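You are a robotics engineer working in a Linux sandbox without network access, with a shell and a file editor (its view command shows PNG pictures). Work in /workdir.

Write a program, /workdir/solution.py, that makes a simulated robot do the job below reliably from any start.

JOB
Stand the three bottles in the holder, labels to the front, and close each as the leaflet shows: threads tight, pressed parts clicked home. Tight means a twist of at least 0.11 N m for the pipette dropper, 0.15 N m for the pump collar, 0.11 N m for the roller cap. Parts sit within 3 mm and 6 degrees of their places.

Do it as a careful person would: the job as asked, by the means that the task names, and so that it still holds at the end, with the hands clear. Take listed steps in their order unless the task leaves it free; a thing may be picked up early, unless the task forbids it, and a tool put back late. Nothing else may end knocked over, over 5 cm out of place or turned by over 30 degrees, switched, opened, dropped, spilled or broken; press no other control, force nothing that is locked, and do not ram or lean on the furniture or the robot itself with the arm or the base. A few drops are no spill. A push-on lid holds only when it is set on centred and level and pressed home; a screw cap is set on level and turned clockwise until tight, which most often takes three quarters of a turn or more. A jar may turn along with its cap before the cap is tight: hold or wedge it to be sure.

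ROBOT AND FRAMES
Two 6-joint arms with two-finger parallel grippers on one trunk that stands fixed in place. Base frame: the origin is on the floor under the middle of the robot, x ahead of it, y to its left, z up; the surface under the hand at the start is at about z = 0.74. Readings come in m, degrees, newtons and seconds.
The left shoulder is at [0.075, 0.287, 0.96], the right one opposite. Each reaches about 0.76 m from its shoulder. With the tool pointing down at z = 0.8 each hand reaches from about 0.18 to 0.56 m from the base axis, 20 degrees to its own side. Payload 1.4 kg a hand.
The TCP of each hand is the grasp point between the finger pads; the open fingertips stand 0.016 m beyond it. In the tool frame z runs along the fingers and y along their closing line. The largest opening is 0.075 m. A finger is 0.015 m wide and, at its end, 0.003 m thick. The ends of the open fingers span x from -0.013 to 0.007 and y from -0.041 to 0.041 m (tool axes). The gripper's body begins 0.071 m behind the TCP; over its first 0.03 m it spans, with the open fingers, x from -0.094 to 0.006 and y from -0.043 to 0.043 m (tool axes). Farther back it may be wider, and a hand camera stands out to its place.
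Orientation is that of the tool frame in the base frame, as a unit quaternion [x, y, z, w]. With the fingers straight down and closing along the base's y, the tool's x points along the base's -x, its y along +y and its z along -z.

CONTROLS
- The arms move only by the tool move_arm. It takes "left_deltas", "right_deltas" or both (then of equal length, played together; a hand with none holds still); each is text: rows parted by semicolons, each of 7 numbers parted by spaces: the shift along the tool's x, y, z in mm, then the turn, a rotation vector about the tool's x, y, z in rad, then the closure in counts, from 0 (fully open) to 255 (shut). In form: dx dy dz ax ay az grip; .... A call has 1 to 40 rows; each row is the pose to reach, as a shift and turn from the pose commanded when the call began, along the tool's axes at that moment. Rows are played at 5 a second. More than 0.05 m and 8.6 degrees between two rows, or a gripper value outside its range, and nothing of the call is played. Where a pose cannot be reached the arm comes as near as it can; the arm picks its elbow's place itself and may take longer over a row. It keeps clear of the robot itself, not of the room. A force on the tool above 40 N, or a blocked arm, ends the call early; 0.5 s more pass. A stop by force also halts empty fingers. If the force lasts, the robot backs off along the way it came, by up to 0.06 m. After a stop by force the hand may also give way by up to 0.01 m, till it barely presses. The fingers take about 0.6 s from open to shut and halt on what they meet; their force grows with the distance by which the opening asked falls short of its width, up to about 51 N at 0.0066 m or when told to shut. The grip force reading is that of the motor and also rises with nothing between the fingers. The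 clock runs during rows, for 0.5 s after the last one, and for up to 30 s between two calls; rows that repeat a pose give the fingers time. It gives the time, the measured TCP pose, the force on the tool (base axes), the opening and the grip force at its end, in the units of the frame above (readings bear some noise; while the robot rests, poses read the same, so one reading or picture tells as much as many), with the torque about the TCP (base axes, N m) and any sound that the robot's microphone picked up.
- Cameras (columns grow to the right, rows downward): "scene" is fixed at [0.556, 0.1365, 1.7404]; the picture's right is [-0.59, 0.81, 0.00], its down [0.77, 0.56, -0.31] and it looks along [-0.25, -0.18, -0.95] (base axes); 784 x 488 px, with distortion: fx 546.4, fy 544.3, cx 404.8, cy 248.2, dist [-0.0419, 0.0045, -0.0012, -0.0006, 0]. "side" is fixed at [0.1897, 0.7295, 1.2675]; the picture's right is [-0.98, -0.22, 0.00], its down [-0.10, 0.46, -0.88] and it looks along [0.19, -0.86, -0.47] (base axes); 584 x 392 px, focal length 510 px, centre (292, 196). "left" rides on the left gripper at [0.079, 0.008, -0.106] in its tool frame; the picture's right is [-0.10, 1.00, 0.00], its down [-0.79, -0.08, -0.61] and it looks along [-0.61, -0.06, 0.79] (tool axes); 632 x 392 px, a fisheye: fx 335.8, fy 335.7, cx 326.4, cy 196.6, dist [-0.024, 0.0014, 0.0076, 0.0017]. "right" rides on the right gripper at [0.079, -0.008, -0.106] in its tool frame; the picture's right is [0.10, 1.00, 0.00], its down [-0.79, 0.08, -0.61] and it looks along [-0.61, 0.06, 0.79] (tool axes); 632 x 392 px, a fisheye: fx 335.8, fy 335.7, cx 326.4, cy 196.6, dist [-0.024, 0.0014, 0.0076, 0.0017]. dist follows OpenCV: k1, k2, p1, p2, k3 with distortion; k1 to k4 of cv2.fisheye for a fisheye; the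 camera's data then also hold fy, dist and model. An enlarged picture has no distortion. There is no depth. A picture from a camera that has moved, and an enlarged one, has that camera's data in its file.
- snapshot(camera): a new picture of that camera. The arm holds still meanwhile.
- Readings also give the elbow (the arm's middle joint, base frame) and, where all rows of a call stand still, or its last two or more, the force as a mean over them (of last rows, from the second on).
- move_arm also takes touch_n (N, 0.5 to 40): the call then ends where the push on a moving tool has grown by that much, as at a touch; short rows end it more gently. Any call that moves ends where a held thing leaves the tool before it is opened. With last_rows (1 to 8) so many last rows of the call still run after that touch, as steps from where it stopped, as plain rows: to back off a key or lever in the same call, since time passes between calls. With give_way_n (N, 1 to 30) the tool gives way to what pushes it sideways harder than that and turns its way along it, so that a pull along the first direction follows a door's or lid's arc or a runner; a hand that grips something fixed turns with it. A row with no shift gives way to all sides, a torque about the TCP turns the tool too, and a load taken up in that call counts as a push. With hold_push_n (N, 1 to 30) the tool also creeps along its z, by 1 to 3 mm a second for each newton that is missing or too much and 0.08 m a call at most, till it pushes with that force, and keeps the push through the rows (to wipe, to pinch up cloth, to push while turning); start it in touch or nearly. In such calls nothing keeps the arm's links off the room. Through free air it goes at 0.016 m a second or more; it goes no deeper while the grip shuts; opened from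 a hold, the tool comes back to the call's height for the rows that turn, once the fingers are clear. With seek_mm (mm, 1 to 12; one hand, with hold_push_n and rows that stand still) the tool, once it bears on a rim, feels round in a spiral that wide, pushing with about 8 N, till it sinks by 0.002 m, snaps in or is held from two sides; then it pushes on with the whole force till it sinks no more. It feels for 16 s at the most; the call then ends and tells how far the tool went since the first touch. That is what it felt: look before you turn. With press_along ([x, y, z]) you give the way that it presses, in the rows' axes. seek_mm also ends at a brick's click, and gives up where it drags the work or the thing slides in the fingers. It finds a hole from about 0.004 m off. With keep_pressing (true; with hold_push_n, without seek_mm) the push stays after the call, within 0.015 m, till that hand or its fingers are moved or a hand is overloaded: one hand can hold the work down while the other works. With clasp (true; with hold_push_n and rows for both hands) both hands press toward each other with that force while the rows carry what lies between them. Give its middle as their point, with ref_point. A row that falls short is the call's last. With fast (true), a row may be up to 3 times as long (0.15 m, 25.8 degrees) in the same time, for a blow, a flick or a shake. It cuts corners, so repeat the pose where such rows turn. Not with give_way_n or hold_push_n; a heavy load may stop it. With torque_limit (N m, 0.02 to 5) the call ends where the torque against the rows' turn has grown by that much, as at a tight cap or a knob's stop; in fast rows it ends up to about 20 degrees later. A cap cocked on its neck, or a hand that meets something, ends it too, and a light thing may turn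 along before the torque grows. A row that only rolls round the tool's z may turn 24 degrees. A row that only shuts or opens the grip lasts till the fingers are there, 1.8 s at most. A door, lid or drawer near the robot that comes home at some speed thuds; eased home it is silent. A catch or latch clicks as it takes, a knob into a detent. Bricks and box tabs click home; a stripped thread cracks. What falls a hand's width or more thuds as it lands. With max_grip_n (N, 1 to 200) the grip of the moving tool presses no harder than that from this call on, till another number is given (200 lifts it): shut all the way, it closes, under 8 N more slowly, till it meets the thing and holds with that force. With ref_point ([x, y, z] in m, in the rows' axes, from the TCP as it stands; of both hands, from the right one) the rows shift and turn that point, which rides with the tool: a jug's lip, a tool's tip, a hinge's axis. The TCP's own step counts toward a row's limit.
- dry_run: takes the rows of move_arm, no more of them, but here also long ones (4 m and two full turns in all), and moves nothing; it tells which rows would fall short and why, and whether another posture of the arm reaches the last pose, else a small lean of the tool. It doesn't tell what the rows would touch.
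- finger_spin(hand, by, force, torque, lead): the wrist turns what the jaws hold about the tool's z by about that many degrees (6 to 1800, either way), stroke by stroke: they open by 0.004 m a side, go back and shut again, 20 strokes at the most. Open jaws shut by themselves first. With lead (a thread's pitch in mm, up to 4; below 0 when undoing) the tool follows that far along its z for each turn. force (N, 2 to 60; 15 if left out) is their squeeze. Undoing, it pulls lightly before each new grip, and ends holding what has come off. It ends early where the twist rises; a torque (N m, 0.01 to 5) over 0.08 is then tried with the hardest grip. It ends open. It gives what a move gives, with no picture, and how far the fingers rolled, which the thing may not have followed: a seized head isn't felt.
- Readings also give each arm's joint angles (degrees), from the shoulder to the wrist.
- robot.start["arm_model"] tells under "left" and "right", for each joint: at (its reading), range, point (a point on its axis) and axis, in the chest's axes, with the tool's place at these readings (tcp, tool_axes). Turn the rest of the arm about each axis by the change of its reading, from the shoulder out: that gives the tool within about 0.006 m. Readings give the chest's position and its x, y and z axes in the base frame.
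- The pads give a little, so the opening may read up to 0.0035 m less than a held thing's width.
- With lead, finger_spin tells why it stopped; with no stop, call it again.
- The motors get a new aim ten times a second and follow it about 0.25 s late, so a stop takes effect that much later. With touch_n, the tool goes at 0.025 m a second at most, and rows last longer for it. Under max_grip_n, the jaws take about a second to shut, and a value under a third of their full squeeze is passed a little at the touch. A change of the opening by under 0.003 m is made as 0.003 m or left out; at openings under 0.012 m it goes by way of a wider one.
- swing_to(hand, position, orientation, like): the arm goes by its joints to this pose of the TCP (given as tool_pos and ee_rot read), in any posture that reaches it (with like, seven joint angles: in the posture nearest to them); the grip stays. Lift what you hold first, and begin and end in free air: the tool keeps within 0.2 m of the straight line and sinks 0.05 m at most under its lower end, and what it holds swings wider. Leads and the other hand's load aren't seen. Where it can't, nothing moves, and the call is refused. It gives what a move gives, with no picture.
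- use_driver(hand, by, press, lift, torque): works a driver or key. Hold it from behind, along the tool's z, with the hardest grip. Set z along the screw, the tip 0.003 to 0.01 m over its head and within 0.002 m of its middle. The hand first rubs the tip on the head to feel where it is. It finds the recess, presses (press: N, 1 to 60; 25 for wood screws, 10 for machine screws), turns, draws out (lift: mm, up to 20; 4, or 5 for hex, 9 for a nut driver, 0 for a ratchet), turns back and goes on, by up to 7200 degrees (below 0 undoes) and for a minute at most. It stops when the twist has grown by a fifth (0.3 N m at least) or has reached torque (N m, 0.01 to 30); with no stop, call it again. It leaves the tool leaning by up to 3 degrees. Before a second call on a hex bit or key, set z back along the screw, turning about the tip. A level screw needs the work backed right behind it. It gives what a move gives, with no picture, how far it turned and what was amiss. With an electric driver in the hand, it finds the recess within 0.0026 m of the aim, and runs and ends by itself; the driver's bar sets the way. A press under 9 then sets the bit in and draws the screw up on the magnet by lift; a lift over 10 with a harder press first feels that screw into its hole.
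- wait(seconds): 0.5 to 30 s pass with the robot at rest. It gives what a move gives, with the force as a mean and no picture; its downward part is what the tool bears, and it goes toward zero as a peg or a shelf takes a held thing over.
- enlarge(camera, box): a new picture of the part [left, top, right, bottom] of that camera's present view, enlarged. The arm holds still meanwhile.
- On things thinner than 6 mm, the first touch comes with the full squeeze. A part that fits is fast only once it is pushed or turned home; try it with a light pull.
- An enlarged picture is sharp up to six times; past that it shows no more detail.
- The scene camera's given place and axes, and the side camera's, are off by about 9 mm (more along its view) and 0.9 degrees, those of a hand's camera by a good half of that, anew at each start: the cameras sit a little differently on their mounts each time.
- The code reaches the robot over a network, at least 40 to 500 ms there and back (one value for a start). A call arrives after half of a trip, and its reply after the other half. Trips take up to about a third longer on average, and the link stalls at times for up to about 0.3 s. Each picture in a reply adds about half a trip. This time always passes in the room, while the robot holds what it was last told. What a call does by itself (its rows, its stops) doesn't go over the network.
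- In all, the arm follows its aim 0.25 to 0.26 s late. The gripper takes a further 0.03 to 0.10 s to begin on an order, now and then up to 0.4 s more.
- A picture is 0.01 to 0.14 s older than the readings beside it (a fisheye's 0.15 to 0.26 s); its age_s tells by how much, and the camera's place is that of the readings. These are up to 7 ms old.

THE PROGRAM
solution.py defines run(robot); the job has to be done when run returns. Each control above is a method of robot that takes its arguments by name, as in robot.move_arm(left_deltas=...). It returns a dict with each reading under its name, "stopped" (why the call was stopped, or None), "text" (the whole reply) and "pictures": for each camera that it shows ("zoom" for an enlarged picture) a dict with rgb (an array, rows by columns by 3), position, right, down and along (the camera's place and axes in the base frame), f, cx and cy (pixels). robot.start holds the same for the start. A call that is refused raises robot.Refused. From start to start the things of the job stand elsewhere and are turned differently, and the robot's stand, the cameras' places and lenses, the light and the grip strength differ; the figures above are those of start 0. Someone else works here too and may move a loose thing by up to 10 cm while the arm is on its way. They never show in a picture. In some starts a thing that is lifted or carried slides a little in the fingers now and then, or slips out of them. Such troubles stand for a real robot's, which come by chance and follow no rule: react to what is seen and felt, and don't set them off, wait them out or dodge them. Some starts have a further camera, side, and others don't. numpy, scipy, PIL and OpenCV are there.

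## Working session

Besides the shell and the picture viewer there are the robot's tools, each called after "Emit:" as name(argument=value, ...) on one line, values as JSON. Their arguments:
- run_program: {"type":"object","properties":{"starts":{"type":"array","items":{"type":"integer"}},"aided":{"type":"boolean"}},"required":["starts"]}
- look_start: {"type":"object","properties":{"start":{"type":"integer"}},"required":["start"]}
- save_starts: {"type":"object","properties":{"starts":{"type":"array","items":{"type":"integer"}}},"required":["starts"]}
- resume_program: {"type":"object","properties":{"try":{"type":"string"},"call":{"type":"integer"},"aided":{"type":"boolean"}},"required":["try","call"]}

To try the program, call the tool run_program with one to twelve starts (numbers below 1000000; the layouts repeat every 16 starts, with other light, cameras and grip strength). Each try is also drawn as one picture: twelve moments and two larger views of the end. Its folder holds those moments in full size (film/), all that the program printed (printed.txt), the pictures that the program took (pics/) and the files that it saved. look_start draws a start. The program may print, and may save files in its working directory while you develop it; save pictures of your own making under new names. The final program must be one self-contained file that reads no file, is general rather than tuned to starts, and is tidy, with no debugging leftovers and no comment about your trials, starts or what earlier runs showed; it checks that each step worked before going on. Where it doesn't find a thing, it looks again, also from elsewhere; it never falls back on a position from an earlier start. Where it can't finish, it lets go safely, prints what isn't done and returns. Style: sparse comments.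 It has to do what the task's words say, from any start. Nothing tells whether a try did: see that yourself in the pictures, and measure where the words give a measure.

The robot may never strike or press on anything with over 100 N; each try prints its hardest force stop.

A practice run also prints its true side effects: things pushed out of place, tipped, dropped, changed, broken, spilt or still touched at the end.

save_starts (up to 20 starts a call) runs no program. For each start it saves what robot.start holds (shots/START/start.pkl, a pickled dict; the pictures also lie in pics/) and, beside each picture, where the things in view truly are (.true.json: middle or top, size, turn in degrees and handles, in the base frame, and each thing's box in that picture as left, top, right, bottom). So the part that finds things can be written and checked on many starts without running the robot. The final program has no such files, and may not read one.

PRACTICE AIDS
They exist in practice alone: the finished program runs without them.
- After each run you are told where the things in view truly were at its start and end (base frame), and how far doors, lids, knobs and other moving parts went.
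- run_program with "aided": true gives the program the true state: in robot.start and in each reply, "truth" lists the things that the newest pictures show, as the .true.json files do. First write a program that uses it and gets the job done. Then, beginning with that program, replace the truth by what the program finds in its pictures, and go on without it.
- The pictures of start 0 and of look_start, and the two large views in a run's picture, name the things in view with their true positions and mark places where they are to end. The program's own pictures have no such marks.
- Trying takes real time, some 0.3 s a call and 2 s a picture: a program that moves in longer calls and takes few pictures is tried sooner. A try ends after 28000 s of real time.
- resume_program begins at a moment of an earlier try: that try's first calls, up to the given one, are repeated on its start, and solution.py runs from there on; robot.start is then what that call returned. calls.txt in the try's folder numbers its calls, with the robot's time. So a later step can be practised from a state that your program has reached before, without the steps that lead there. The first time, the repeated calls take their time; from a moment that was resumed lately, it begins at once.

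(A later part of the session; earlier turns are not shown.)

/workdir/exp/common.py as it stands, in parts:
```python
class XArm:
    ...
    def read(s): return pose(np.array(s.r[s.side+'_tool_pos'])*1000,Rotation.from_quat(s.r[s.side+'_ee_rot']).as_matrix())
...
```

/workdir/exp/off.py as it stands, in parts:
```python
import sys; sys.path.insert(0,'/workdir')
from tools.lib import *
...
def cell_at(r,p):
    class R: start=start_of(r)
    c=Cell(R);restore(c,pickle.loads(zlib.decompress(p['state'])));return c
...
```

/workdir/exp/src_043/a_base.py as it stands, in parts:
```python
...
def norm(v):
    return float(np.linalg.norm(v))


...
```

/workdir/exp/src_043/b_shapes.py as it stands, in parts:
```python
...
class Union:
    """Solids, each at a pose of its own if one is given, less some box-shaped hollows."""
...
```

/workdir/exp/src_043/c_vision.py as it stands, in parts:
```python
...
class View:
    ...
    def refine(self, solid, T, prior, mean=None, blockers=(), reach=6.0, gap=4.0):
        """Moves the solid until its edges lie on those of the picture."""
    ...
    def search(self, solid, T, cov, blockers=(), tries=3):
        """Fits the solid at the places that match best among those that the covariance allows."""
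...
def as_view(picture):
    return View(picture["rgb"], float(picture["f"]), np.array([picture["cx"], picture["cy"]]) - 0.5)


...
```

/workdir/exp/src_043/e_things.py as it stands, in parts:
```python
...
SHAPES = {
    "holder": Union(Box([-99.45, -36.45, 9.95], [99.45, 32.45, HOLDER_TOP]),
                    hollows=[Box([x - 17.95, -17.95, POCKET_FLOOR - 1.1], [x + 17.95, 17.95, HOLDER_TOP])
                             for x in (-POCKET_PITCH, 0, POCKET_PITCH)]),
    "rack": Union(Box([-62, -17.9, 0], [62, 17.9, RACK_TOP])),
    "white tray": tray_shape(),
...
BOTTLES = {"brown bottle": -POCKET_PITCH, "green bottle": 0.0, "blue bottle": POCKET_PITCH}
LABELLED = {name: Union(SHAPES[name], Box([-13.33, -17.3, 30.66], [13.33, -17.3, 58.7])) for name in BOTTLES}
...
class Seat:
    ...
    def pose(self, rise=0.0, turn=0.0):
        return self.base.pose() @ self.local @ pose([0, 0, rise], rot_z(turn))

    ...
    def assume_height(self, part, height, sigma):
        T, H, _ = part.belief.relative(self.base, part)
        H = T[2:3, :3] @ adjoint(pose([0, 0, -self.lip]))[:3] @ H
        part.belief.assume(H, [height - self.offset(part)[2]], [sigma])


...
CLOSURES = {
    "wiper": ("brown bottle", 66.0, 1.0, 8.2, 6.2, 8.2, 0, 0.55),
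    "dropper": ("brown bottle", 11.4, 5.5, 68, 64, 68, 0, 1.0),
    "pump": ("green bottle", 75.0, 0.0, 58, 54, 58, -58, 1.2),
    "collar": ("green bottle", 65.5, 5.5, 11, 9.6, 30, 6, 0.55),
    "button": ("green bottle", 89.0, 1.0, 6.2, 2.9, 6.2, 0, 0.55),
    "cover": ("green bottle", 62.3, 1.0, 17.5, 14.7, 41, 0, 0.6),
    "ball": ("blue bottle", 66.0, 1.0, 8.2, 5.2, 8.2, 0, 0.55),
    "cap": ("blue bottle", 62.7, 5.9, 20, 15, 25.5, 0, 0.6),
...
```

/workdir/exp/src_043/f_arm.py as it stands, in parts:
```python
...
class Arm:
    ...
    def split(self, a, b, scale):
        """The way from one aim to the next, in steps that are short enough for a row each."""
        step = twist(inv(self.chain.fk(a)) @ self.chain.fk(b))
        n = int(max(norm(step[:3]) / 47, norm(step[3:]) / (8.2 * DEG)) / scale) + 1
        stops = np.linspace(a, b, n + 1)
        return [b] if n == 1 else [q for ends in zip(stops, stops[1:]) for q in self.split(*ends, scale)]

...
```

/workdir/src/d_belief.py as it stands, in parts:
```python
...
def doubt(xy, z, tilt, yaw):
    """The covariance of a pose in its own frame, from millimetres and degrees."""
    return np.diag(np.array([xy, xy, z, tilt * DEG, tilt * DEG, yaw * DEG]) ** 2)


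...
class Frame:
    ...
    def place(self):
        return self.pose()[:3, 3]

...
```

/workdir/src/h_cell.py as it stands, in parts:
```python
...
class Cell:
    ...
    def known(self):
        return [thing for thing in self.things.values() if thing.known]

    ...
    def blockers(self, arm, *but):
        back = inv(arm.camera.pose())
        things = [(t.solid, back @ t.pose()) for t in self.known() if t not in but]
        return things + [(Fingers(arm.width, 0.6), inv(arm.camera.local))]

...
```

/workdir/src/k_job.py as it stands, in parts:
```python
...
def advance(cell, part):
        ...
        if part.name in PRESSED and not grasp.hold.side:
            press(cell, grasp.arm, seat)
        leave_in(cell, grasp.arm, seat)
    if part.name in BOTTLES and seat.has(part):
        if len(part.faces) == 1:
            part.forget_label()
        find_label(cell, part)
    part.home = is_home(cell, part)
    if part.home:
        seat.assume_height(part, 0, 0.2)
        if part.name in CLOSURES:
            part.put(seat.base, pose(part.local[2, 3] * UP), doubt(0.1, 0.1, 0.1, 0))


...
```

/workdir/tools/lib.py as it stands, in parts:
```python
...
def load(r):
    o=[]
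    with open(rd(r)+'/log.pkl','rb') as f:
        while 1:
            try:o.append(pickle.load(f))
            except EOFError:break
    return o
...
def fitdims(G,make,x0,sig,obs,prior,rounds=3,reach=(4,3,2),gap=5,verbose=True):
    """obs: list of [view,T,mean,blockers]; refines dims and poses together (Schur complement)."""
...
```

```bash
cd /workdir && python3 - <<'E'
import sys;sys.path.insert(0,'/workdir')
from tools.ed import *
f='src/e_things.py'
sub(f,'"wiper": ("brown bottle", 66.0, 1.0, 8.2, 6.2, 8.2, 0, 0.55)','"wiper": ("brown bottle", 66.4, 0.6, 7.8, 5.8, 7.8, 0, 0.55)')
sub(f,'"pump": ("green bottle", 75.0, 0.0, 58, 54, 58, -58, 1.2)','"pump": ("green bottle", 74.8, 0.0, 58, 54, 58, -58, 1.2)')
sub(f,'"collar": ("green bottle", 65.5, 5.5, 11, 9.6, 30, 6, 0.55)','"collar": ("green bottle", 66.2, 4.8, 10.3, 8.9, 29.3, 6, 0.55)')
sub(f,'"button": ("green bottle", 89.0, 1.0, 6.2, 2.9, 6.2, 0, 0.55)','"button": ("green bottle", 89.6, 0.4, 5.6, 2.3, 5.6, 0, 0.55)')
sub(f,'"ball": ("blue bottle", 66.0, 1.0, 8.2, 5.2, 8.2, 0, 0.55)','"ball": ("blue bottle", 66.7, 0.3, 7.5, 4.5, 7.5, 0, 0.55)')
sub('src/k_job.py','''    if part.home:
        seat.assume_height(part, 0, 0.2)
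        if part.name in CLOSURES:
            part.put(seat.base, pose(part.local[2, 3] * UP), doubt(0.1, 0.1, 0.1, 0))
''','''    if part.home and part.name in BOTTLES:
        seat.assume_height(part, 0, 0.2)
    elif part.home:
        part.put(seat.base, seat.local, doubt(0.1, 0.1, 0.1, 0))
''')
E
cat > exp/unioncal5.py <<'E'
exec(open('/workdir/exp/off.py').read())
np.set_printoptions(precision=2,suppress=True,linewidth=200)
G=globals();prior=np.linalg.inv(doubt(2,2,1.5,1.5));O={n:[] for n in('dropper','cover','cap')}
def make(n,z):
    b=CLOSURES[n][0];return Union(LABELLED[b],*[(SHAPES[k],pose([0,0,v[1]+z*(k==n)])) for k,v in CLOSURES.items() if v[0]==b])
for d in sorted(glob.glob('/workdir/runs/04[14]_*')):
    r='%d.%s'%(int(d.split('/')[-1][:3]),d.split('start')[1]);L=load(r)
    at=[c for k,c,x in L if k=='mark' and x[0]=='inspect']
    for p in [x for k,c,x in L if k=='pic' and x['at']>at[0]][1:4]:
        p=dict(p,rgb=cv2.imread('%s/p%03d.jpg'%(d,p['n']))[:,:,::-1].copy());c=cell_at(r,p);v=as_view(p)
        arm=min(c.arms,key=lambda a:norm(a.camera.place()-np.array(p['position'])*1000))
        n=[f[0] for f in p['fits'] if f[0] in O]
        if not n: continue
        n=n[-1];b=c.seats[n].base;bl=c.blockers(arm,b,*[t for t in c.known() if t.parent is b]);T=inv(arm.camera.pose())@b.pose()
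        f=v.search(make(n,0),T,doubt(1.5,1.5,1,1),bl);O[n].append([v,f.T,T,bl,prior,round(f.support,2)])
for n,obs in O.items():
    print(n,[o[5] for o in obs]);x=fitdims(G,lambda x:make(n,x[0]),[0],[1],obs,prior,rounds=2,reach=(3,2))
    print([round(o[0].refine(make(n,x[0]),o[1],prior,o[2],o[3],3).support,2) for o in obs])
E
python3 exp/unioncal5.py
```

```text
dropper [0.77, 0.8, 0.84, 0.79, 0.79, 0.69, 0.73, 0.68, 0.69, 0.8, 0.75, 0.72, 0.77, 0.77]
dims [0.35] 
  sd [0.05] support 0.768 0.702
[0.78, 0.78, 0.84, 0.81, 0.8, 0.7, 0.74, 0.7, 0.69, 0.79, 0.77, 0.73, 0.76, 0.78]
cover [0.66, 0.64, 0.74, 0.75, 0.8, 0.67, 0.67, 0.8, 0.79, 0.68, 0.71, 0.71, 0.68, 0.76]
dims [0.66] 
  sd [0.03] support 0.732 0.535
[0.72, 0.67, 0.8, 0.82, 0.84, 0.64, 0.76, 0.81, 0.8, 0.7, 0.74, 0.73, 0.56, 0.77]
cap [0.69, 0.62, 0.7, 0.69, 0.71, 0.77, 0.75, 0.62, 0.67, 0.75, 0.72, 0.72, 0.66, 0.72]
dims [0.6] 
  sd [0.03] support 0.697 0.564
[0.73, 0.59, 0.74, 0.77, 0.75, 0.83, 0.77, 0.64, 0.67, 0.76, 0.75, 0.77, 0.67, 0.73]
```

```bash
cd /workdir && wc -l src/*.py && cat src/e_things.py && cat src/f_arm.py
```

```text
   185 src/a_base.py
   183 src/b_shapes.py
   192 src/c_vision.py
   185 src/d_belief.py
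   200 src/e_things.py
   180 src/f_arm.py
   262 src/g_plan.py
   154 src/h_cell.py
   388 src/i_find.py
   380 src/j_hands.py
   157 src/k_job.py
  2466 total
# ---------------------------------------------------------------- the things

TRAY_FLOOR, TRAY_HALF = TABLE + 4, np.array([85.7, 111.0])
POCKET_FLOOR, HOLDER_TOP, POCKET_PITCH = 14.0, 36.0, 65.0
RACK_TOP = 64.0
FIXTURES = {"holder": TABLE, "rack": TRAY_FLOOR, "white tray": TRAY_FLOOR, "grey tray": TRAY_FLOOR}
SHOULDER, NECK_TOP = 62.93, 74.83
THREAD = 3.1 / (2 * np.pi)
TIP = 15.8
BOTTLE_BODY = Box([-17.14, -17.14, 0], [17.14, 17.14, SHOULDER], 3.23)


def bottle_shape(neck, bore):
    return Union(BOTTLE_BODY, Lathe((bore, SHOULDER - 1), (neck, SHOULDER - 1), (neck, NECK_TOP), (bore, NECK_TOP)))


def tray_shape():
    x, y = TRAY_HALF
    return Union(*[Box([6 - x, s * y, 6], [x - 6, s * y, 6]) for s in (-1, 1)],
                 *[Box([s * x, 6 - y, 6], [s * x, y - 6, 6]) for s in (-1, 1)])


def dome(r, z):
    return [(r * np.cos(a), z + r * np.sin(a), SMOOTH) for a in (0.4, 0.62, 0.85, 1.1, 1.35)] + [(0, z + r)]


SMOOTH = "smooth"
SHAPES = {
    "holder": Union(Box([-99.45, -36.45, 9.95], [99.45, 32.45, HOLDER_TOP]),
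                    hollows=[Box([x - 17.95, -17.95, POCKET_FLOOR - 1.1], [x + 17.95, 17.95, HOLDER_TOP])
                             for x in (-POCKET_PITCH, 0, POCKET_PITCH)]),
    "rack": Union(Box([-62, -17.9, 0], [62, 17.9, RACK_TOP])),
    "white tray": tray_shape(),
    "grey tray": tray_shape(),
    "brown bottle": bottle_shape(9.08, 6.05),
    "green bottle": bottle_shape(10.08, 6.86),
    "blue bottle": bottle_shape(8.07, 6.05),
    "wiper": Lathe((3.75, 0), (5.07, 0), (5.8, 1.02), (5.8, 8.5), (8.7, 8.5), (8.7, 13.57), (5.81, 13.57), (3.75, 11.52)),
    "dropper": Lathe((0, 0), (1.18, 0), (3.07, 10.26, SMOOTH), (3.07, 68.51), (10.81, 68.51), (10.81, 53.76), (12.93, 53.76),
                     (12.93, 71.19, SMOOTH), (12.13, 72), (7.07, 72), (7.88, 89.23, SMOOTH), (6.65, 97.31, SMOOTH),
                     (3.03, 100.34, SMOOTH), (0, 100.65)),
    "pump": Lathe((0, -59.3), (0.9, -59.1, SMOOTH), (1.75, -58, SMOOTH), (1.75, -26, SMOOTH), (5.3, -15, SMOOTH), (5.3, 0),
                  (10, 0), (10, 2.6), (6.5, 2.6), (6.5, 12.05), (5.55, 13.05), (2.2, 13.05), (2.2, 20.6), (1.75, 21.1), (0, 21.1)),
    "collar": Lathe((11.23, 0), (13.37, 0), (13.37, 14.59), (7.32, 14.59), (7.32, 12.25), (11.23, 12.25)),
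    "button": Lathe((0, 0), (7.25, 0), (7.25, 13.27), (6.24, 14.3), (0, 14.3)),
    "cover": Lathe((0, 0), (16.66, 0), (16.66, 46.96), (0, 46.96)),
    "ball": Lathe((0, 0), (5.11, 0), (5.84, 1.02), (5.84, 8.46), (7.66, 8.46), (7.66, 16.93), (6.13, 18.46), (4.72, 18.46),
                  *dome(4.82, 17.77)),
    "cap": Lathe((0, 0), (12.15, 0), (12.15, 29.92), (10.63, 31.44), (0, 31.44)),
}
BOTTLES = {"brown bottle": -POCKET_PITCH, "green bottle": 0.0, "blue bottle": POCKET_PITCH}
LABELLED = {name: Union(SHAPES[name], Box([-13.33, -17.3, 30.66], [13.33, -17.3, 58.7])) for name in BOTTLES}


def stands(T):
    return T[2, 2] > 0.7


def unrolled(T):
    """A lying pose, turned about its own axis until its y is level."""
    return pose(T[:3, 3], rot_z(bearing(T[:3, 2])) @ rot([0, np.arccos(T[2, 2]), 0]))


class Hold:
    """Where on its axis a part is held, from above or from the side; its width there, the squeeze, the play in the
    fingers' height, how much worse it is than the best hold, and in how many ways round it can be taken."""

    def __init__(self, height, width, squeeze, play=1.5, side=False, cost=0.0, ways=36):
        self.height, self.width, self.squeeze, self.play = height, width, squeeze, play
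        self.side, self.cost = side, cost
        self.spins = slice(0, None, 18 if side else 36 // ways)
        self.opening = width + 13

    def pad(self, T):
        return apply(T, [0, 0, self.height])

    def tool(self, T, spin, lean, bank=0.0):
        """From the side, the lean counts from square to the part's axis, and the bank is a roll about that axis."""
        heading = bearing(T[:3, 2 if self.side else 0]) + spin
        lean += self.side * np.cos(spin) * np.arcsin(np.clip(T[2, 2], -1, 1))
        tips = self.pad(T) - self.side * min(4, 0.2 * self.width) * UP
        tool = tool_pose(tips, heading, lean) @ pose([-np.clip(8 * lean, -3, 3), 0, -TIP])
        return turned(tool, bank * T[:3, 2], self.pad(T)) if bank else tool


HOLDS = {
    **{name: [Hold(48, 34, 35, 3.5, ways=4), Hold(68, neck, 35, 1.6, cost=6.0),
              Hold(52, 34, 35, 2.5, True), Hold(14, 34, 35, 2.5, True, 8.0)]
       for name, neck in (("brown bottle", 18), ("green bottle", 20), ("blue bottle", 16))},
    "wiper": [Hold(9.4, 17, 35, 0.8), Hold(12, 17, 30, 1.2, True)],
    "dropper": [Hold(58, 25.4, 24, 2.0), Hold(62, 25.4, 30, 2.0, True), Hold(84, 15, 25, 1.5, True, 5.0)],
    "pump": [Hold(6.5, 13, 25), Hold(2.5, 20, 25, 1.5, True)],
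    "collar": [Hold(4.5, 26, 26, 1.8), Hold(8, 26, 26, 2.0, True)],
    "button": [Hold(4, 14, 35), Hold(9, 14, 30, 1.2, True)],
    "cover": [Hold(26, 33, 30, 3.0), Hold(35, 33, 25, 2.5, True)],
    "ball": [Hold(10, 15, 35, 1.0), Hold(14, 15, 30, 1.2, True)],
    "cap": [Hold(14, 24, 24, 3.5), Hold(21, 24, 26, 2.0, True)],
}


class Thing(Frame):
    def __init__(self, belief, name):
        super().__init__(belief, belief.room, np.eye(4), np.zeros((6, 6)))
        self.name, self.setbacks, self.moves = name, [], 0
        self.forget_label()
        self.skin, self.hull = self.solid.skin(), self.solid.hull()
        self.size = Size(belief, {"holder": 0.002, "rack": 0.01}.get(name, 0.02 if "tray" in name else 0.005))
        self.middle, self.radius = bounds(self.solid)
        self.span = 2.1 * self.radius + 28
        self.known = self.fastened = self.home = self.missed = False
        self.last_seen, self.glimpses = None, []

    def forget_label(self):
        self.faces = {0, 1, 2, 3} if self.name in BOTTLES else {0}

    @property
    def solid(self):
        return LABELLED[self.name] if self.name in BOTTLES and len(self.faces) == 1 else SHAPES[self.name]

    def centre(self):
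        return apply(self.pose(), self.middle)

    def top(self):
        return apply(self.pose(), self.hull)[:, 2].max()

    def bottom(self):
        return apply(self.pose(), self.hull)[:, 2].min()

    def points(self):
        return apply(self.pose(), self.skin)

    def holds(self):
        return [hold for hold in HOLDS[self.name] if hold.side != stands(self.pose())]

    def loose(self):
        return self.known and self.parent is self.belief.room and self.name not in FIXTURES

    def lose(self):
        self.known = self.home = False
        self.missed, self.last_seen, self.glimpses = True, np.r_[self.centre()[:2], TABLE], []
        self.forget_label()
        self.put(self.belief.room, self.pose(), np.zeros((6, 6)))


class Seat:
    """Where a part goes on its base. The heights count from the seated part: at which it rests unfastened, first
    meets the base, is surely caught by it and is clear of it. Lip is the height on the part of the edge that
    meets, and play is how far off it may come down."""

    def __init__(self, base, place, rest, entry, caught, clear, lip, play, keyed=False):
        self.base, self.local, self.keyed = base, pose(place), keyed
        self.rest, self.entry, self.caught, self.clear, self.lip, self.play = rest, entry, caught, clear, lip, play

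    def pose(self, rise=0.0, turn=0.0):
        return self.base.pose() @ self.local @ pose([0, 0, rise], rot_z(turn))

    def mouth(self):
        return apply(self.pose(self.entry), [0, 0, self.lip])

    def offset(self, part):
        """Where the part's lip is, seen from where it is to be."""
        return apply(inv(self.pose()) @ part.pose(), [0, 0, self.lip]) - [0, 0, self.lip]

    def has(self, part):
        turn, off = rotvec(inv(self.pose()) @ part.pose()), self.offset(part)
        upright = self.pose()[:3, 2] @ part.pose()[:3, 2] > np.cos(15 * DEG)
        return (part.parent is self.base and upright and norm(off[:2]) < 6 and off[2] < self.caught
                and not (self.keyed and abs(turn[2]) > 20 * DEG))

    def assume_height(self, part, height, sigma):
        T, H, _ = part.belief.relative(self.base, part)
        H = T[2:3, :3] @ adjoint(pose([0, 0, -self.lip]))[:3] @ H
        part.belief.assume(H, [height - self.offset(part)[2]], [sigma])


# The closures in the leaflet's order: the bottle, the seated part's height on it, then the seat's other measures.
CLOSURES = {
    "wiper": ("brown bottle", 66.4, 0.6, 7.8, 5.8, 7.8, 0, 0.55),
    "dropper": ("brown bottle", 11.4, 5.5, 68, 64, 68, 0, 1.0),
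    "pump": ("green bottle", 74.8, 0.0, 58, 54, 58, -58, 1.2),
    "collar": ("green bottle", 66.2, 4.8, 10.3, 8.9, 29.3, 6, 0.55),
    "button": ("green bottle", 89.6, 0.4, 5.6, 2.3, 5.6, 0, 0.55),
    "cover": ("green bottle", 62.3, 1.0, 17.5, 14.7, 41, 0, 0.6),
    "ball": ("blue bottle", 66.7, 0.3, 7.5, 4.5, 7.5, 0, 0.55),
    "cap": ("blue bottle", 62.7, 5.9, 20, 15, 25.5, 0, 0.6),
}
# Lying on their sides, these look alike either way round.
TWO_WAY = ("collar", "button", "cover", "cap")
PRESSED = ("wiper", "button", "cover", "ball")
# The twist that the wrist has to read, in N m: what the job asks, and a margin for the joint's friction.
SCREWED = {"dropper": 0.11 + 0.07, "collar": 0.15 + 0.07, "cap": 0.11 + 0.07}
WRIST_FRICTION = 0.12


def seat_of(things, name):
    if name in BOTTLES:
        depth = HOLDER_TOP - POCKET_FLOOR
        return Seat(things["holder"], [BOTTLES[name], 0, POCKET_FLOOR], 0, depth, depth - 4, depth, 0, 0.6, keyed=True)
    bottle, height, *measures = CLOSURES[name]
    return Seat(things[bottle], [0, 0, height], *measures)
# ---------------------------------------------------------------- the arms

# Half the width of each joint's dead band, and each joint's stiffness in N mm per radian.
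FRICTION = np.array([0.35, 1.2, 1.0, 0.8, 0.6, 0.65]) * DEG
STIFFNESS = np.array([80.0, 80.0, 80.0, 10.0, 10.0, 10.0]) * 1000
LEAD = np.array([0.35, 1.45, 0.95, 1.0, 0.7, 0.65]) * DEG
SAG = np.array([0, 0.2, 0.2, 0, 0, 0]) * DEG
BOTTLE_WEIGHT = 0.9
SHOULDER_ONLY = np.eye(6)[1]
WRIST, WRIST_AND_SHOULDER, ALL_BUT_ENDS = [3, 4], [1, 3, 4], [1, 2, 3, 4]
WIDEST = 75.0


class Arm:
    """One arm. Its moves are lists of joint angles, as read; the belief says where those truly put the hand."""

    def __init__(self, cell, side, start):
        self.cell, self.side = cell, side
        self.chain = Chain(start["arm_model"][side], np.array(start["chest position"]))
        self.lens = start["pictures"][side]
        self.joints = Joints(cell.belief, self.chain, self.angles(start))
        self.mount = inv(self.chain.fk(self.q)) @ camera_pose(self.lens)
        self.tool = Frame(cell.belief, self.joints, np.eye(4), doubt(0.5, 0.7, 0.3, 0.3))
        self.tool.size = Size(cell.belief, 0.004)
        self.camera = Frame(cell.belief, self.tool, self.mount, doubt(4.5, 6.5, 0.7, 0.7))
        self.width = start[side + "_width"] * 1000
        self.opening = WIDEST
        self.aim = None
        self.drift = np.zeros(6)
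        self.grasp = None
        self.knows_fingers = False

    @property
    def q(self):
        return self.joints.q

    @property
    def held(self):
        return self.grasp and self.grasp.part

    def angles(self, reply):
        """The joint readings, sharpened by the tool's reading."""
        q = self.chain.joints(reply[self.side + "_joint angles"])
        T, J = self.chain.fk(q), self.chain.jacobian(q)
        R = Rotation.from_quat(reply[self.side + "_ee_rot"]).as_matrix()
        off = np.r_[np.array(reply[self.side + "_tool_pos"]) * 1000 - T[:3, 3], rotvec(R @ T[:3, :3].T)]
        JW = J.T / np.repeat([0.07, 0.0008], 3) ** 2
        return q + np.linalg.solve(JW @ J + np.eye(6) / (0.035 * DEG) ** 2, JW @ off)

    def note(self, reply):
        self.joints.moved_to(self.angles(reply))
        self.width = reply[self.side + "_width"] * 1000
        self.squeeze = reply[self.side + "_finger_force"]  #D
        self.force = np.array(reply[self.side + "_force"], float)
        self.torque = np.array(reply[self.side + "_wrist_torque"], float)

    def solve(self, T):
        """The joint readings at which the tool is truly at T."""
        q = self.chain.ik(inv(self.joints.origin()) @ T @ inv(self.tool.local))
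        return None if q is None else q - self.joints.offsets()

    def reach(self, T):
        q = self.solve(T)
        if q is None or self.chain.room(q) < -6 * DEG:
            raise Failed("the %s arm can't reach" % self.side)
        return q

    def tool_at(self, q):
        return self.joints.origin() @ self.chain.fk(q + self.joints.offsets()) @ self.tool.local

    def take_aim(self):
        """Rows count from the pose last commanded, which is unknown at the start and after a stop of either arm."""
        T = self.chain.fk(self.q)
        self.aim = self.q
        with suppress(Failed):
            self.cell.call("swing_to", hand=self.side, position=list(T[:3, 3] / 1000),
                           orientation=list(Rotation.from_matrix(T[:3, :3]).as_quat()))

    def split(self, a, b, scale):
        """The way from one aim to the next, in steps that are short enough for a row each."""
        step = twist(inv(self.chain.fk(a)) @ self.chain.fk(b))
        n = int(max(norm(step[:3]) / 47, norm(step[3:]) / (8.2 * DEG)) / scale) + 1
        stops = np.linspace(a, b, n + 1)
        return [b] if n == 1 else [q for ends in zip(stops, stops[1:]) for q in self.split(*ends, scale)]

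    def play(self, aims, openings=None, **options):
        """Sends the motors through the aims."""
        if self.aim is None:
            self.take_aim()
        rows, last = [], self.aim
        for q, opening in zip(aims, openings or [self.opening] * len(aims)):
            q = np.clip(q, self.chain.low + 0.2 * DEG, self.chain.high - 0.2 * DEG)
            rows += [(stop, opening) for stop in self.split(last, q, 3 if options.get("fast") else 1)]
            last = q
        for first in range(0, len(rows), 40):
            back, text = inv(self.chain.fk(self.aim)), []
            for q, self.opening in rows[first:first + 40]:
                closure = round(255 * (1 - self.opening / WIDEST))
                text.append("%.3f %.3f %.3f %.6f %.6f %.6f %d" % (*twist(back @ self.chain.fk(q)), closure))
            reply = self.cell.call("move_arm", **{self.side + "_deltas": "; ".join(text)}, **options)
            self.aim = q
            dump('move', (self.side, np.array([r[0] for r in rows[first:first + 40]]), self.q, self.force, self.torque, self.width, options, reply['stopped']))  #D
            if reply["stopped"] or "out of reach" in reply["text"]:
                for arm in self.cell.arms:
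                    arm.aim = None
                raise Failed("the %s arm was stopped: %s" % (self.side, reply["stopped"] or "out of reach"))

    def aim_for(self, q, push=0.0):
        """The aim that holds the joints at q, with what the hand carries, and makes the tool push down so."""
        weight = BOTTLE_WEIGHT if self.held and self.held.name in BOTTLES else 0.0
        return q - SAG + self.chain.jacobian(q)[2] * (weight - push) / STIFFNESS

    def led(self, path, push=0.0):
        """Aims that run ahead of each moving joint by its friction."""
        at, aim, aims = self.q, self.q, []
        for q in path:
            moves = np.abs(q - at) > 0.15 * DEG
            aim = np.where(moves, q + LEAD * np.sign(q - at), aim)
            at = np.where(moves, q, at)
            aims.append(self.aim_for(aim, push))
        return aims

    def follow(self, path):
        aims, self.drift = self.led(path), np.zeros(6)
        if aims:
            self.play(aims + aims[-1:])

    def settle(self, q, joints):
        """Rocks some joints about q less and less, so that they stop amid their dead bands; the others stay."""
        rocked = np.isin(np.arange(6), joints)
        rocking = rocked * FRICTION * [0, 1, -1, -1, 1, 0]
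        sizes = np.linspace(3.2, 1.05, 14) if joints == WRIST else np.linspace(3.8, 1.3, 20)
        middle = self.aim_for(np.where(rocked, q, self.q)) - self.drift
        self.play([middle + size * (-1) ** i * rocking for i, size in enumerate([*sizes, 0, 0])], fast=True)
        self.joints.forget(1.0, np.array([0, 1, 1, 0, 0, 1]), 0.4)
        shaken = rocked if joints == WRIST else np.isin(np.arange(6), ALL_BUT_ENDS)
        self.drift += 0.5 * np.clip(self.q - q, -0.7 * DEG, 0.7 * DEG) * shaken
        dbg('  settle', joints, (self.q - q) / DEG)  #D

    def nudged(self, point, target, free):
        """Joint angles that bring a point of the tool to the target, or to its height, by some joints only."""
        q = self.q.copy()
        for _ in range(4):
            at = apply(self.tool_at(q), point)
            J = np.array([apply(self.tool_at(q + 1e-4 * np.eye(6)[j]), point) - at for j in free]).T / 1e-4
            q[free] += np.linalg.lstsq(J[-len(free):], (target - at)[-len(free):], rcond=0.02)[0]
        return q

    def steps(self, a, b, step):
        """Joint angles evenly between two postures."""
        x = twist(inv(self.chain.fk(a)) @ self.chain.fk(b))
        n = int(max(norm(x[:3]) / step, norm(x[3:]) / (7.5 * DEG)) + 0.9)
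        return [a + (b - a) * (i + 1) / n for i in range(n)]

    def line(self, T, step=12.0):
        """Joint angles along the straight way to T."""
        A = self.tool.pose()
        x = twist(inv(A) @ T)
        n = int(max(norm(x[:3]) / step, norm(x[3:]) / (6 * DEG))) + 1
        return [self.reach(between(A, T, (i + 1) / n)) for i in range(n)]

    def picture(self, point, span):
        """An enlarged picture that is about span wide at the point."""
        x, y, z = apply(inv(self.camera.pose()), point)
        size = np.array(self.lens["rgb"].shape[1::-1])
        angle = np.arctan2(np.hypot(x, y), z)
        bent = angle * (1 + np.polyval([*self.lens["dist"][::-1], 0], angle ** 2))
        middle = self.lens["f"] * bent * unit([x, y]) + [self.lens["cx"], self.lens["cy"]]
        share = np.clip(2 * self.lens["f"] * np.arctan(span / 2 / norm([x, y, z])) / size[0], 1 / 6, 0.75)
        half = size * share / 2
        middle = np.clip(middle, [half[0], 8], size - [half[0], 8])
        half[1] = min(half[1], middle[1], size[1] - middle[1])
        box = [int(v) for v in (*(middle - half), *(middle + half))]
        for _ in range(2):
            picture = self.cell.call("enlarge", camera=self.side, box=box)["pictures"]["zoom"]
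            if norm((camera_pose(picture) - self.chain.fk(self.q) @ self.mount)[:3, 3]) < 2.2:
                break
            dbg('  STILL MOVING', (camera_pose(picture) - self.chain.fk(self.q) @ self.mount)[:3, 3])  #D
            self.cell.call("wait", seconds=0.5)
        return as_view(picture)
```

```bash
cd /workdir && cat src/k_job.py
```

```text
# ---------------------------------------------------------------- the job

def advance(cell, part):
    """Does the next step that the part needs."""
    seat = cell.seats[part.name]
    look_for_missed(cell)
    if part.name in CLOSURES and not part.known and part.last_seen is None:
        uncover(cell, part)
    for thing in (cell.holder, seat.base, part):
        find(cell, thing)
    if stands(part.pose()):
        find_label(cell, part)
    part.fastened &= part.parent is seat.base
    if part.name in SCREWED and seat.has(part):
        screw(cell, part, seat)
    elif not is_home(cell, part):
        grasp, spot = plan_leg(cell, part)
        pick(cell, grasp)
        MARK('held ' + grasp.part.name)  #D
        if spot is not None:
            return put_down(cell, grasp.arm, spot)
        set_in(cell, grasp.arm, seat)
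        if part.name in PRESSED and not grasp.hold.side:
            press(cell, grasp.arm, seat)
        leave_in(cell, grasp.arm, seat)
    if part.name in BOTTLES and seat.has(part):
        if len(part.faces) == 1:
            part.forget_label()
        find_label(cell, part)
    part.home = is_home(cell, part)
    if part.home and part.name in BOTTLES:
        seat.assume_height(part, 0, 0.2)
    elif part.home:
        part.put(seat.base, seat.local, doubt(0.1, 0.1, 0.1, 0))


def uncover(cell, part):
    """A part that hasn't shown yet may be under one that lies on its side; that one is set aside."""
    for other in cell.known():
        if other.loose() and not stands(other.pose()):
            part.last_seen = np.r_[other.centre()[:2], TABLE]
            cost, grasp, spot = plan_carry(cell, other, aside=True)
            if np.isfinite(cost):
                pick(cell, grasp)
                return put_down(cell, grasp.arm, spot)


def is_home(cell, part):
    seat = cell.seats[part.name]
    if part.name in PRESSED:
        return part.known and part.fastened and part.parent is seat.base
    return part.known and seat.has(part) and seat.offset(part)[2] < 3 and (part.fastened or part.name not in SCREWED)


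def recover(cell):
    """After a step that failed: puts down what a hand still holds, opens it and draws it up."""
    cell.call("wait", seconds=0.5)
    for arm in cell.arms:
        part = arm.held
        if part and arm.grasp.hold.width - 6 < arm.width < arm.grasp.width() + 4:
            seat = cell.seats[part.name]
            if norm(seat.offset(part)[:2]) < 4 and seat.offset(part)[2] < max(seat.caught, seat.entry - 2):
                leave_in(cell, arm, seat)
            elif not (part.name == "pump" and stands(part.pose()) and hang_in_rack(cell, arm)):
                put_down(cell, arm, safe_spot(cell, arm), anyhow=True)
        elif part:
            arm.grasp = None
            part.lose()
        if arm.opening < arm.width + 1:
            let_go(arm, min(WIDEST, max(arm.width + 13, 30)))
        arm.follow(arm.steps(arm.q, cell.lifted(arm, arm.q, TABLE + 140), 12))


def hang_in_rack(cell, arm):
    """The pump can't stand on its tube."""
    seat = Seat(cell.things["rack"], ON_RACK["pump"][0][:3, 3], *CLOSURES["pump"][2:])
    with suppress(Failed):
        set_in(cell, arm, seat)
        leave_in(cell, arm, seat)
    return not arm.held


def safe_spot(cell, arm):
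    part, hold = arm.held, arm.grasp.hold
    room, options = cell.room(part), []
    for spot in cell.spots(part, False) + [np.r_[part.centre()[:2] - [90, 0], TABLE]]:
        for turn in SPINS[free_turns(room, part, hold, spot)][::2]:
            T = rested(part, hold, spot, turn)
            options.append((posture_cost(arm, room, T @ inv(part.local), hold.opening, 25), T))
    if not options:
        raise Failed("there is no room to put the %s down" % part.name)
    return min(options, key=lambda option: option[0])[1]


def attempt(cell, step, *arguments):
    """Runs a step; if it fails, gets the hands free and returns the trouble."""
    try:
        step(cell, *arguments)
    except Failed as trouble:
        dbg('TROUBLE', trouble)  #D
        for _ in range(3):
            with suppress(Failed):
                recover(cell)
                break
        return trouble


def comes_after(name):
    """The parts that have to be home before this one goes on."""
    if name in BOTTLES:
        return []
    bottle, order = CLOSURES[name][0], list(CLOSURES)
    return [bottle] + [other for other in order[:order.index(name)] if CLOSURES[other][0] == bottle]


def work(cell, patience, troubles):
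    """Keeps doing the next step of the first part that isn't home and can go on. One that is stuck waits a step."""
    stuck = []
    while True:
        ready = [name for name in patience if patience[name] > 0 and not cell.things[name].home
                 and all(cell.things[other].home for other in comes_after(name))]
        if not ready:
            return
        name = min(ready, key=stuck.count)
        MARK(name)  #D
        trouble = attempt(cell, advance, cell.things[name])
        patience[name] -= np.inf if isinstance(trouble, Lost) else 2 if trouble else 1
        stuck = stuck + [name] * isinstance(trouble, Stuck) if trouble else []
        if trouble:
            troubles[name] = trouble


def inspect(cell):
    """Looks once more at the bottles and what tops them, from a second side where the first leaves a doubt."""
    tops = {bottle: cell.things[name] for name, (bottle, *_) in CLOSURES.items() if cell.things[name].home}
    unsure = list(tops.values())
    for turn, arm in ((turn, arm) for turn in (0, 0.8, -0.8) for arm in cell.arms):
        if unsure and lookout(cell, arm, raised(cell.holder.pose(), 70)[:3, 3], turn, 260, 28 * DEG):
            cell.look(arm, cell.holder.place(), 260, cell.holder)
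            unsure = [part for part in unsure if not (
                all(cell.look(arm, part.centre(), part.span + 60, part.parent, part)) and is_home(cell, part))]
    for part in unsure:
        part.lose()


def run(robot):
    cell = Cell(robot)
    patience, troubles = dict.fromkeys([*BOTTLES, *CLOSURES], 18), {}
    attempt(cell, survey)
    work(cell, patience, troubles)
    attempt(cell, inspect)
    work(cell, patience, troubles)
    for arm in cell.arms:
        attempt(cell, Cell.park, arm)
    for name in patience:
        if not cell.things[name].home:
            print("Not done: the %s (%s)." % (name, troubles.get(name, "it didn't get home")))
```

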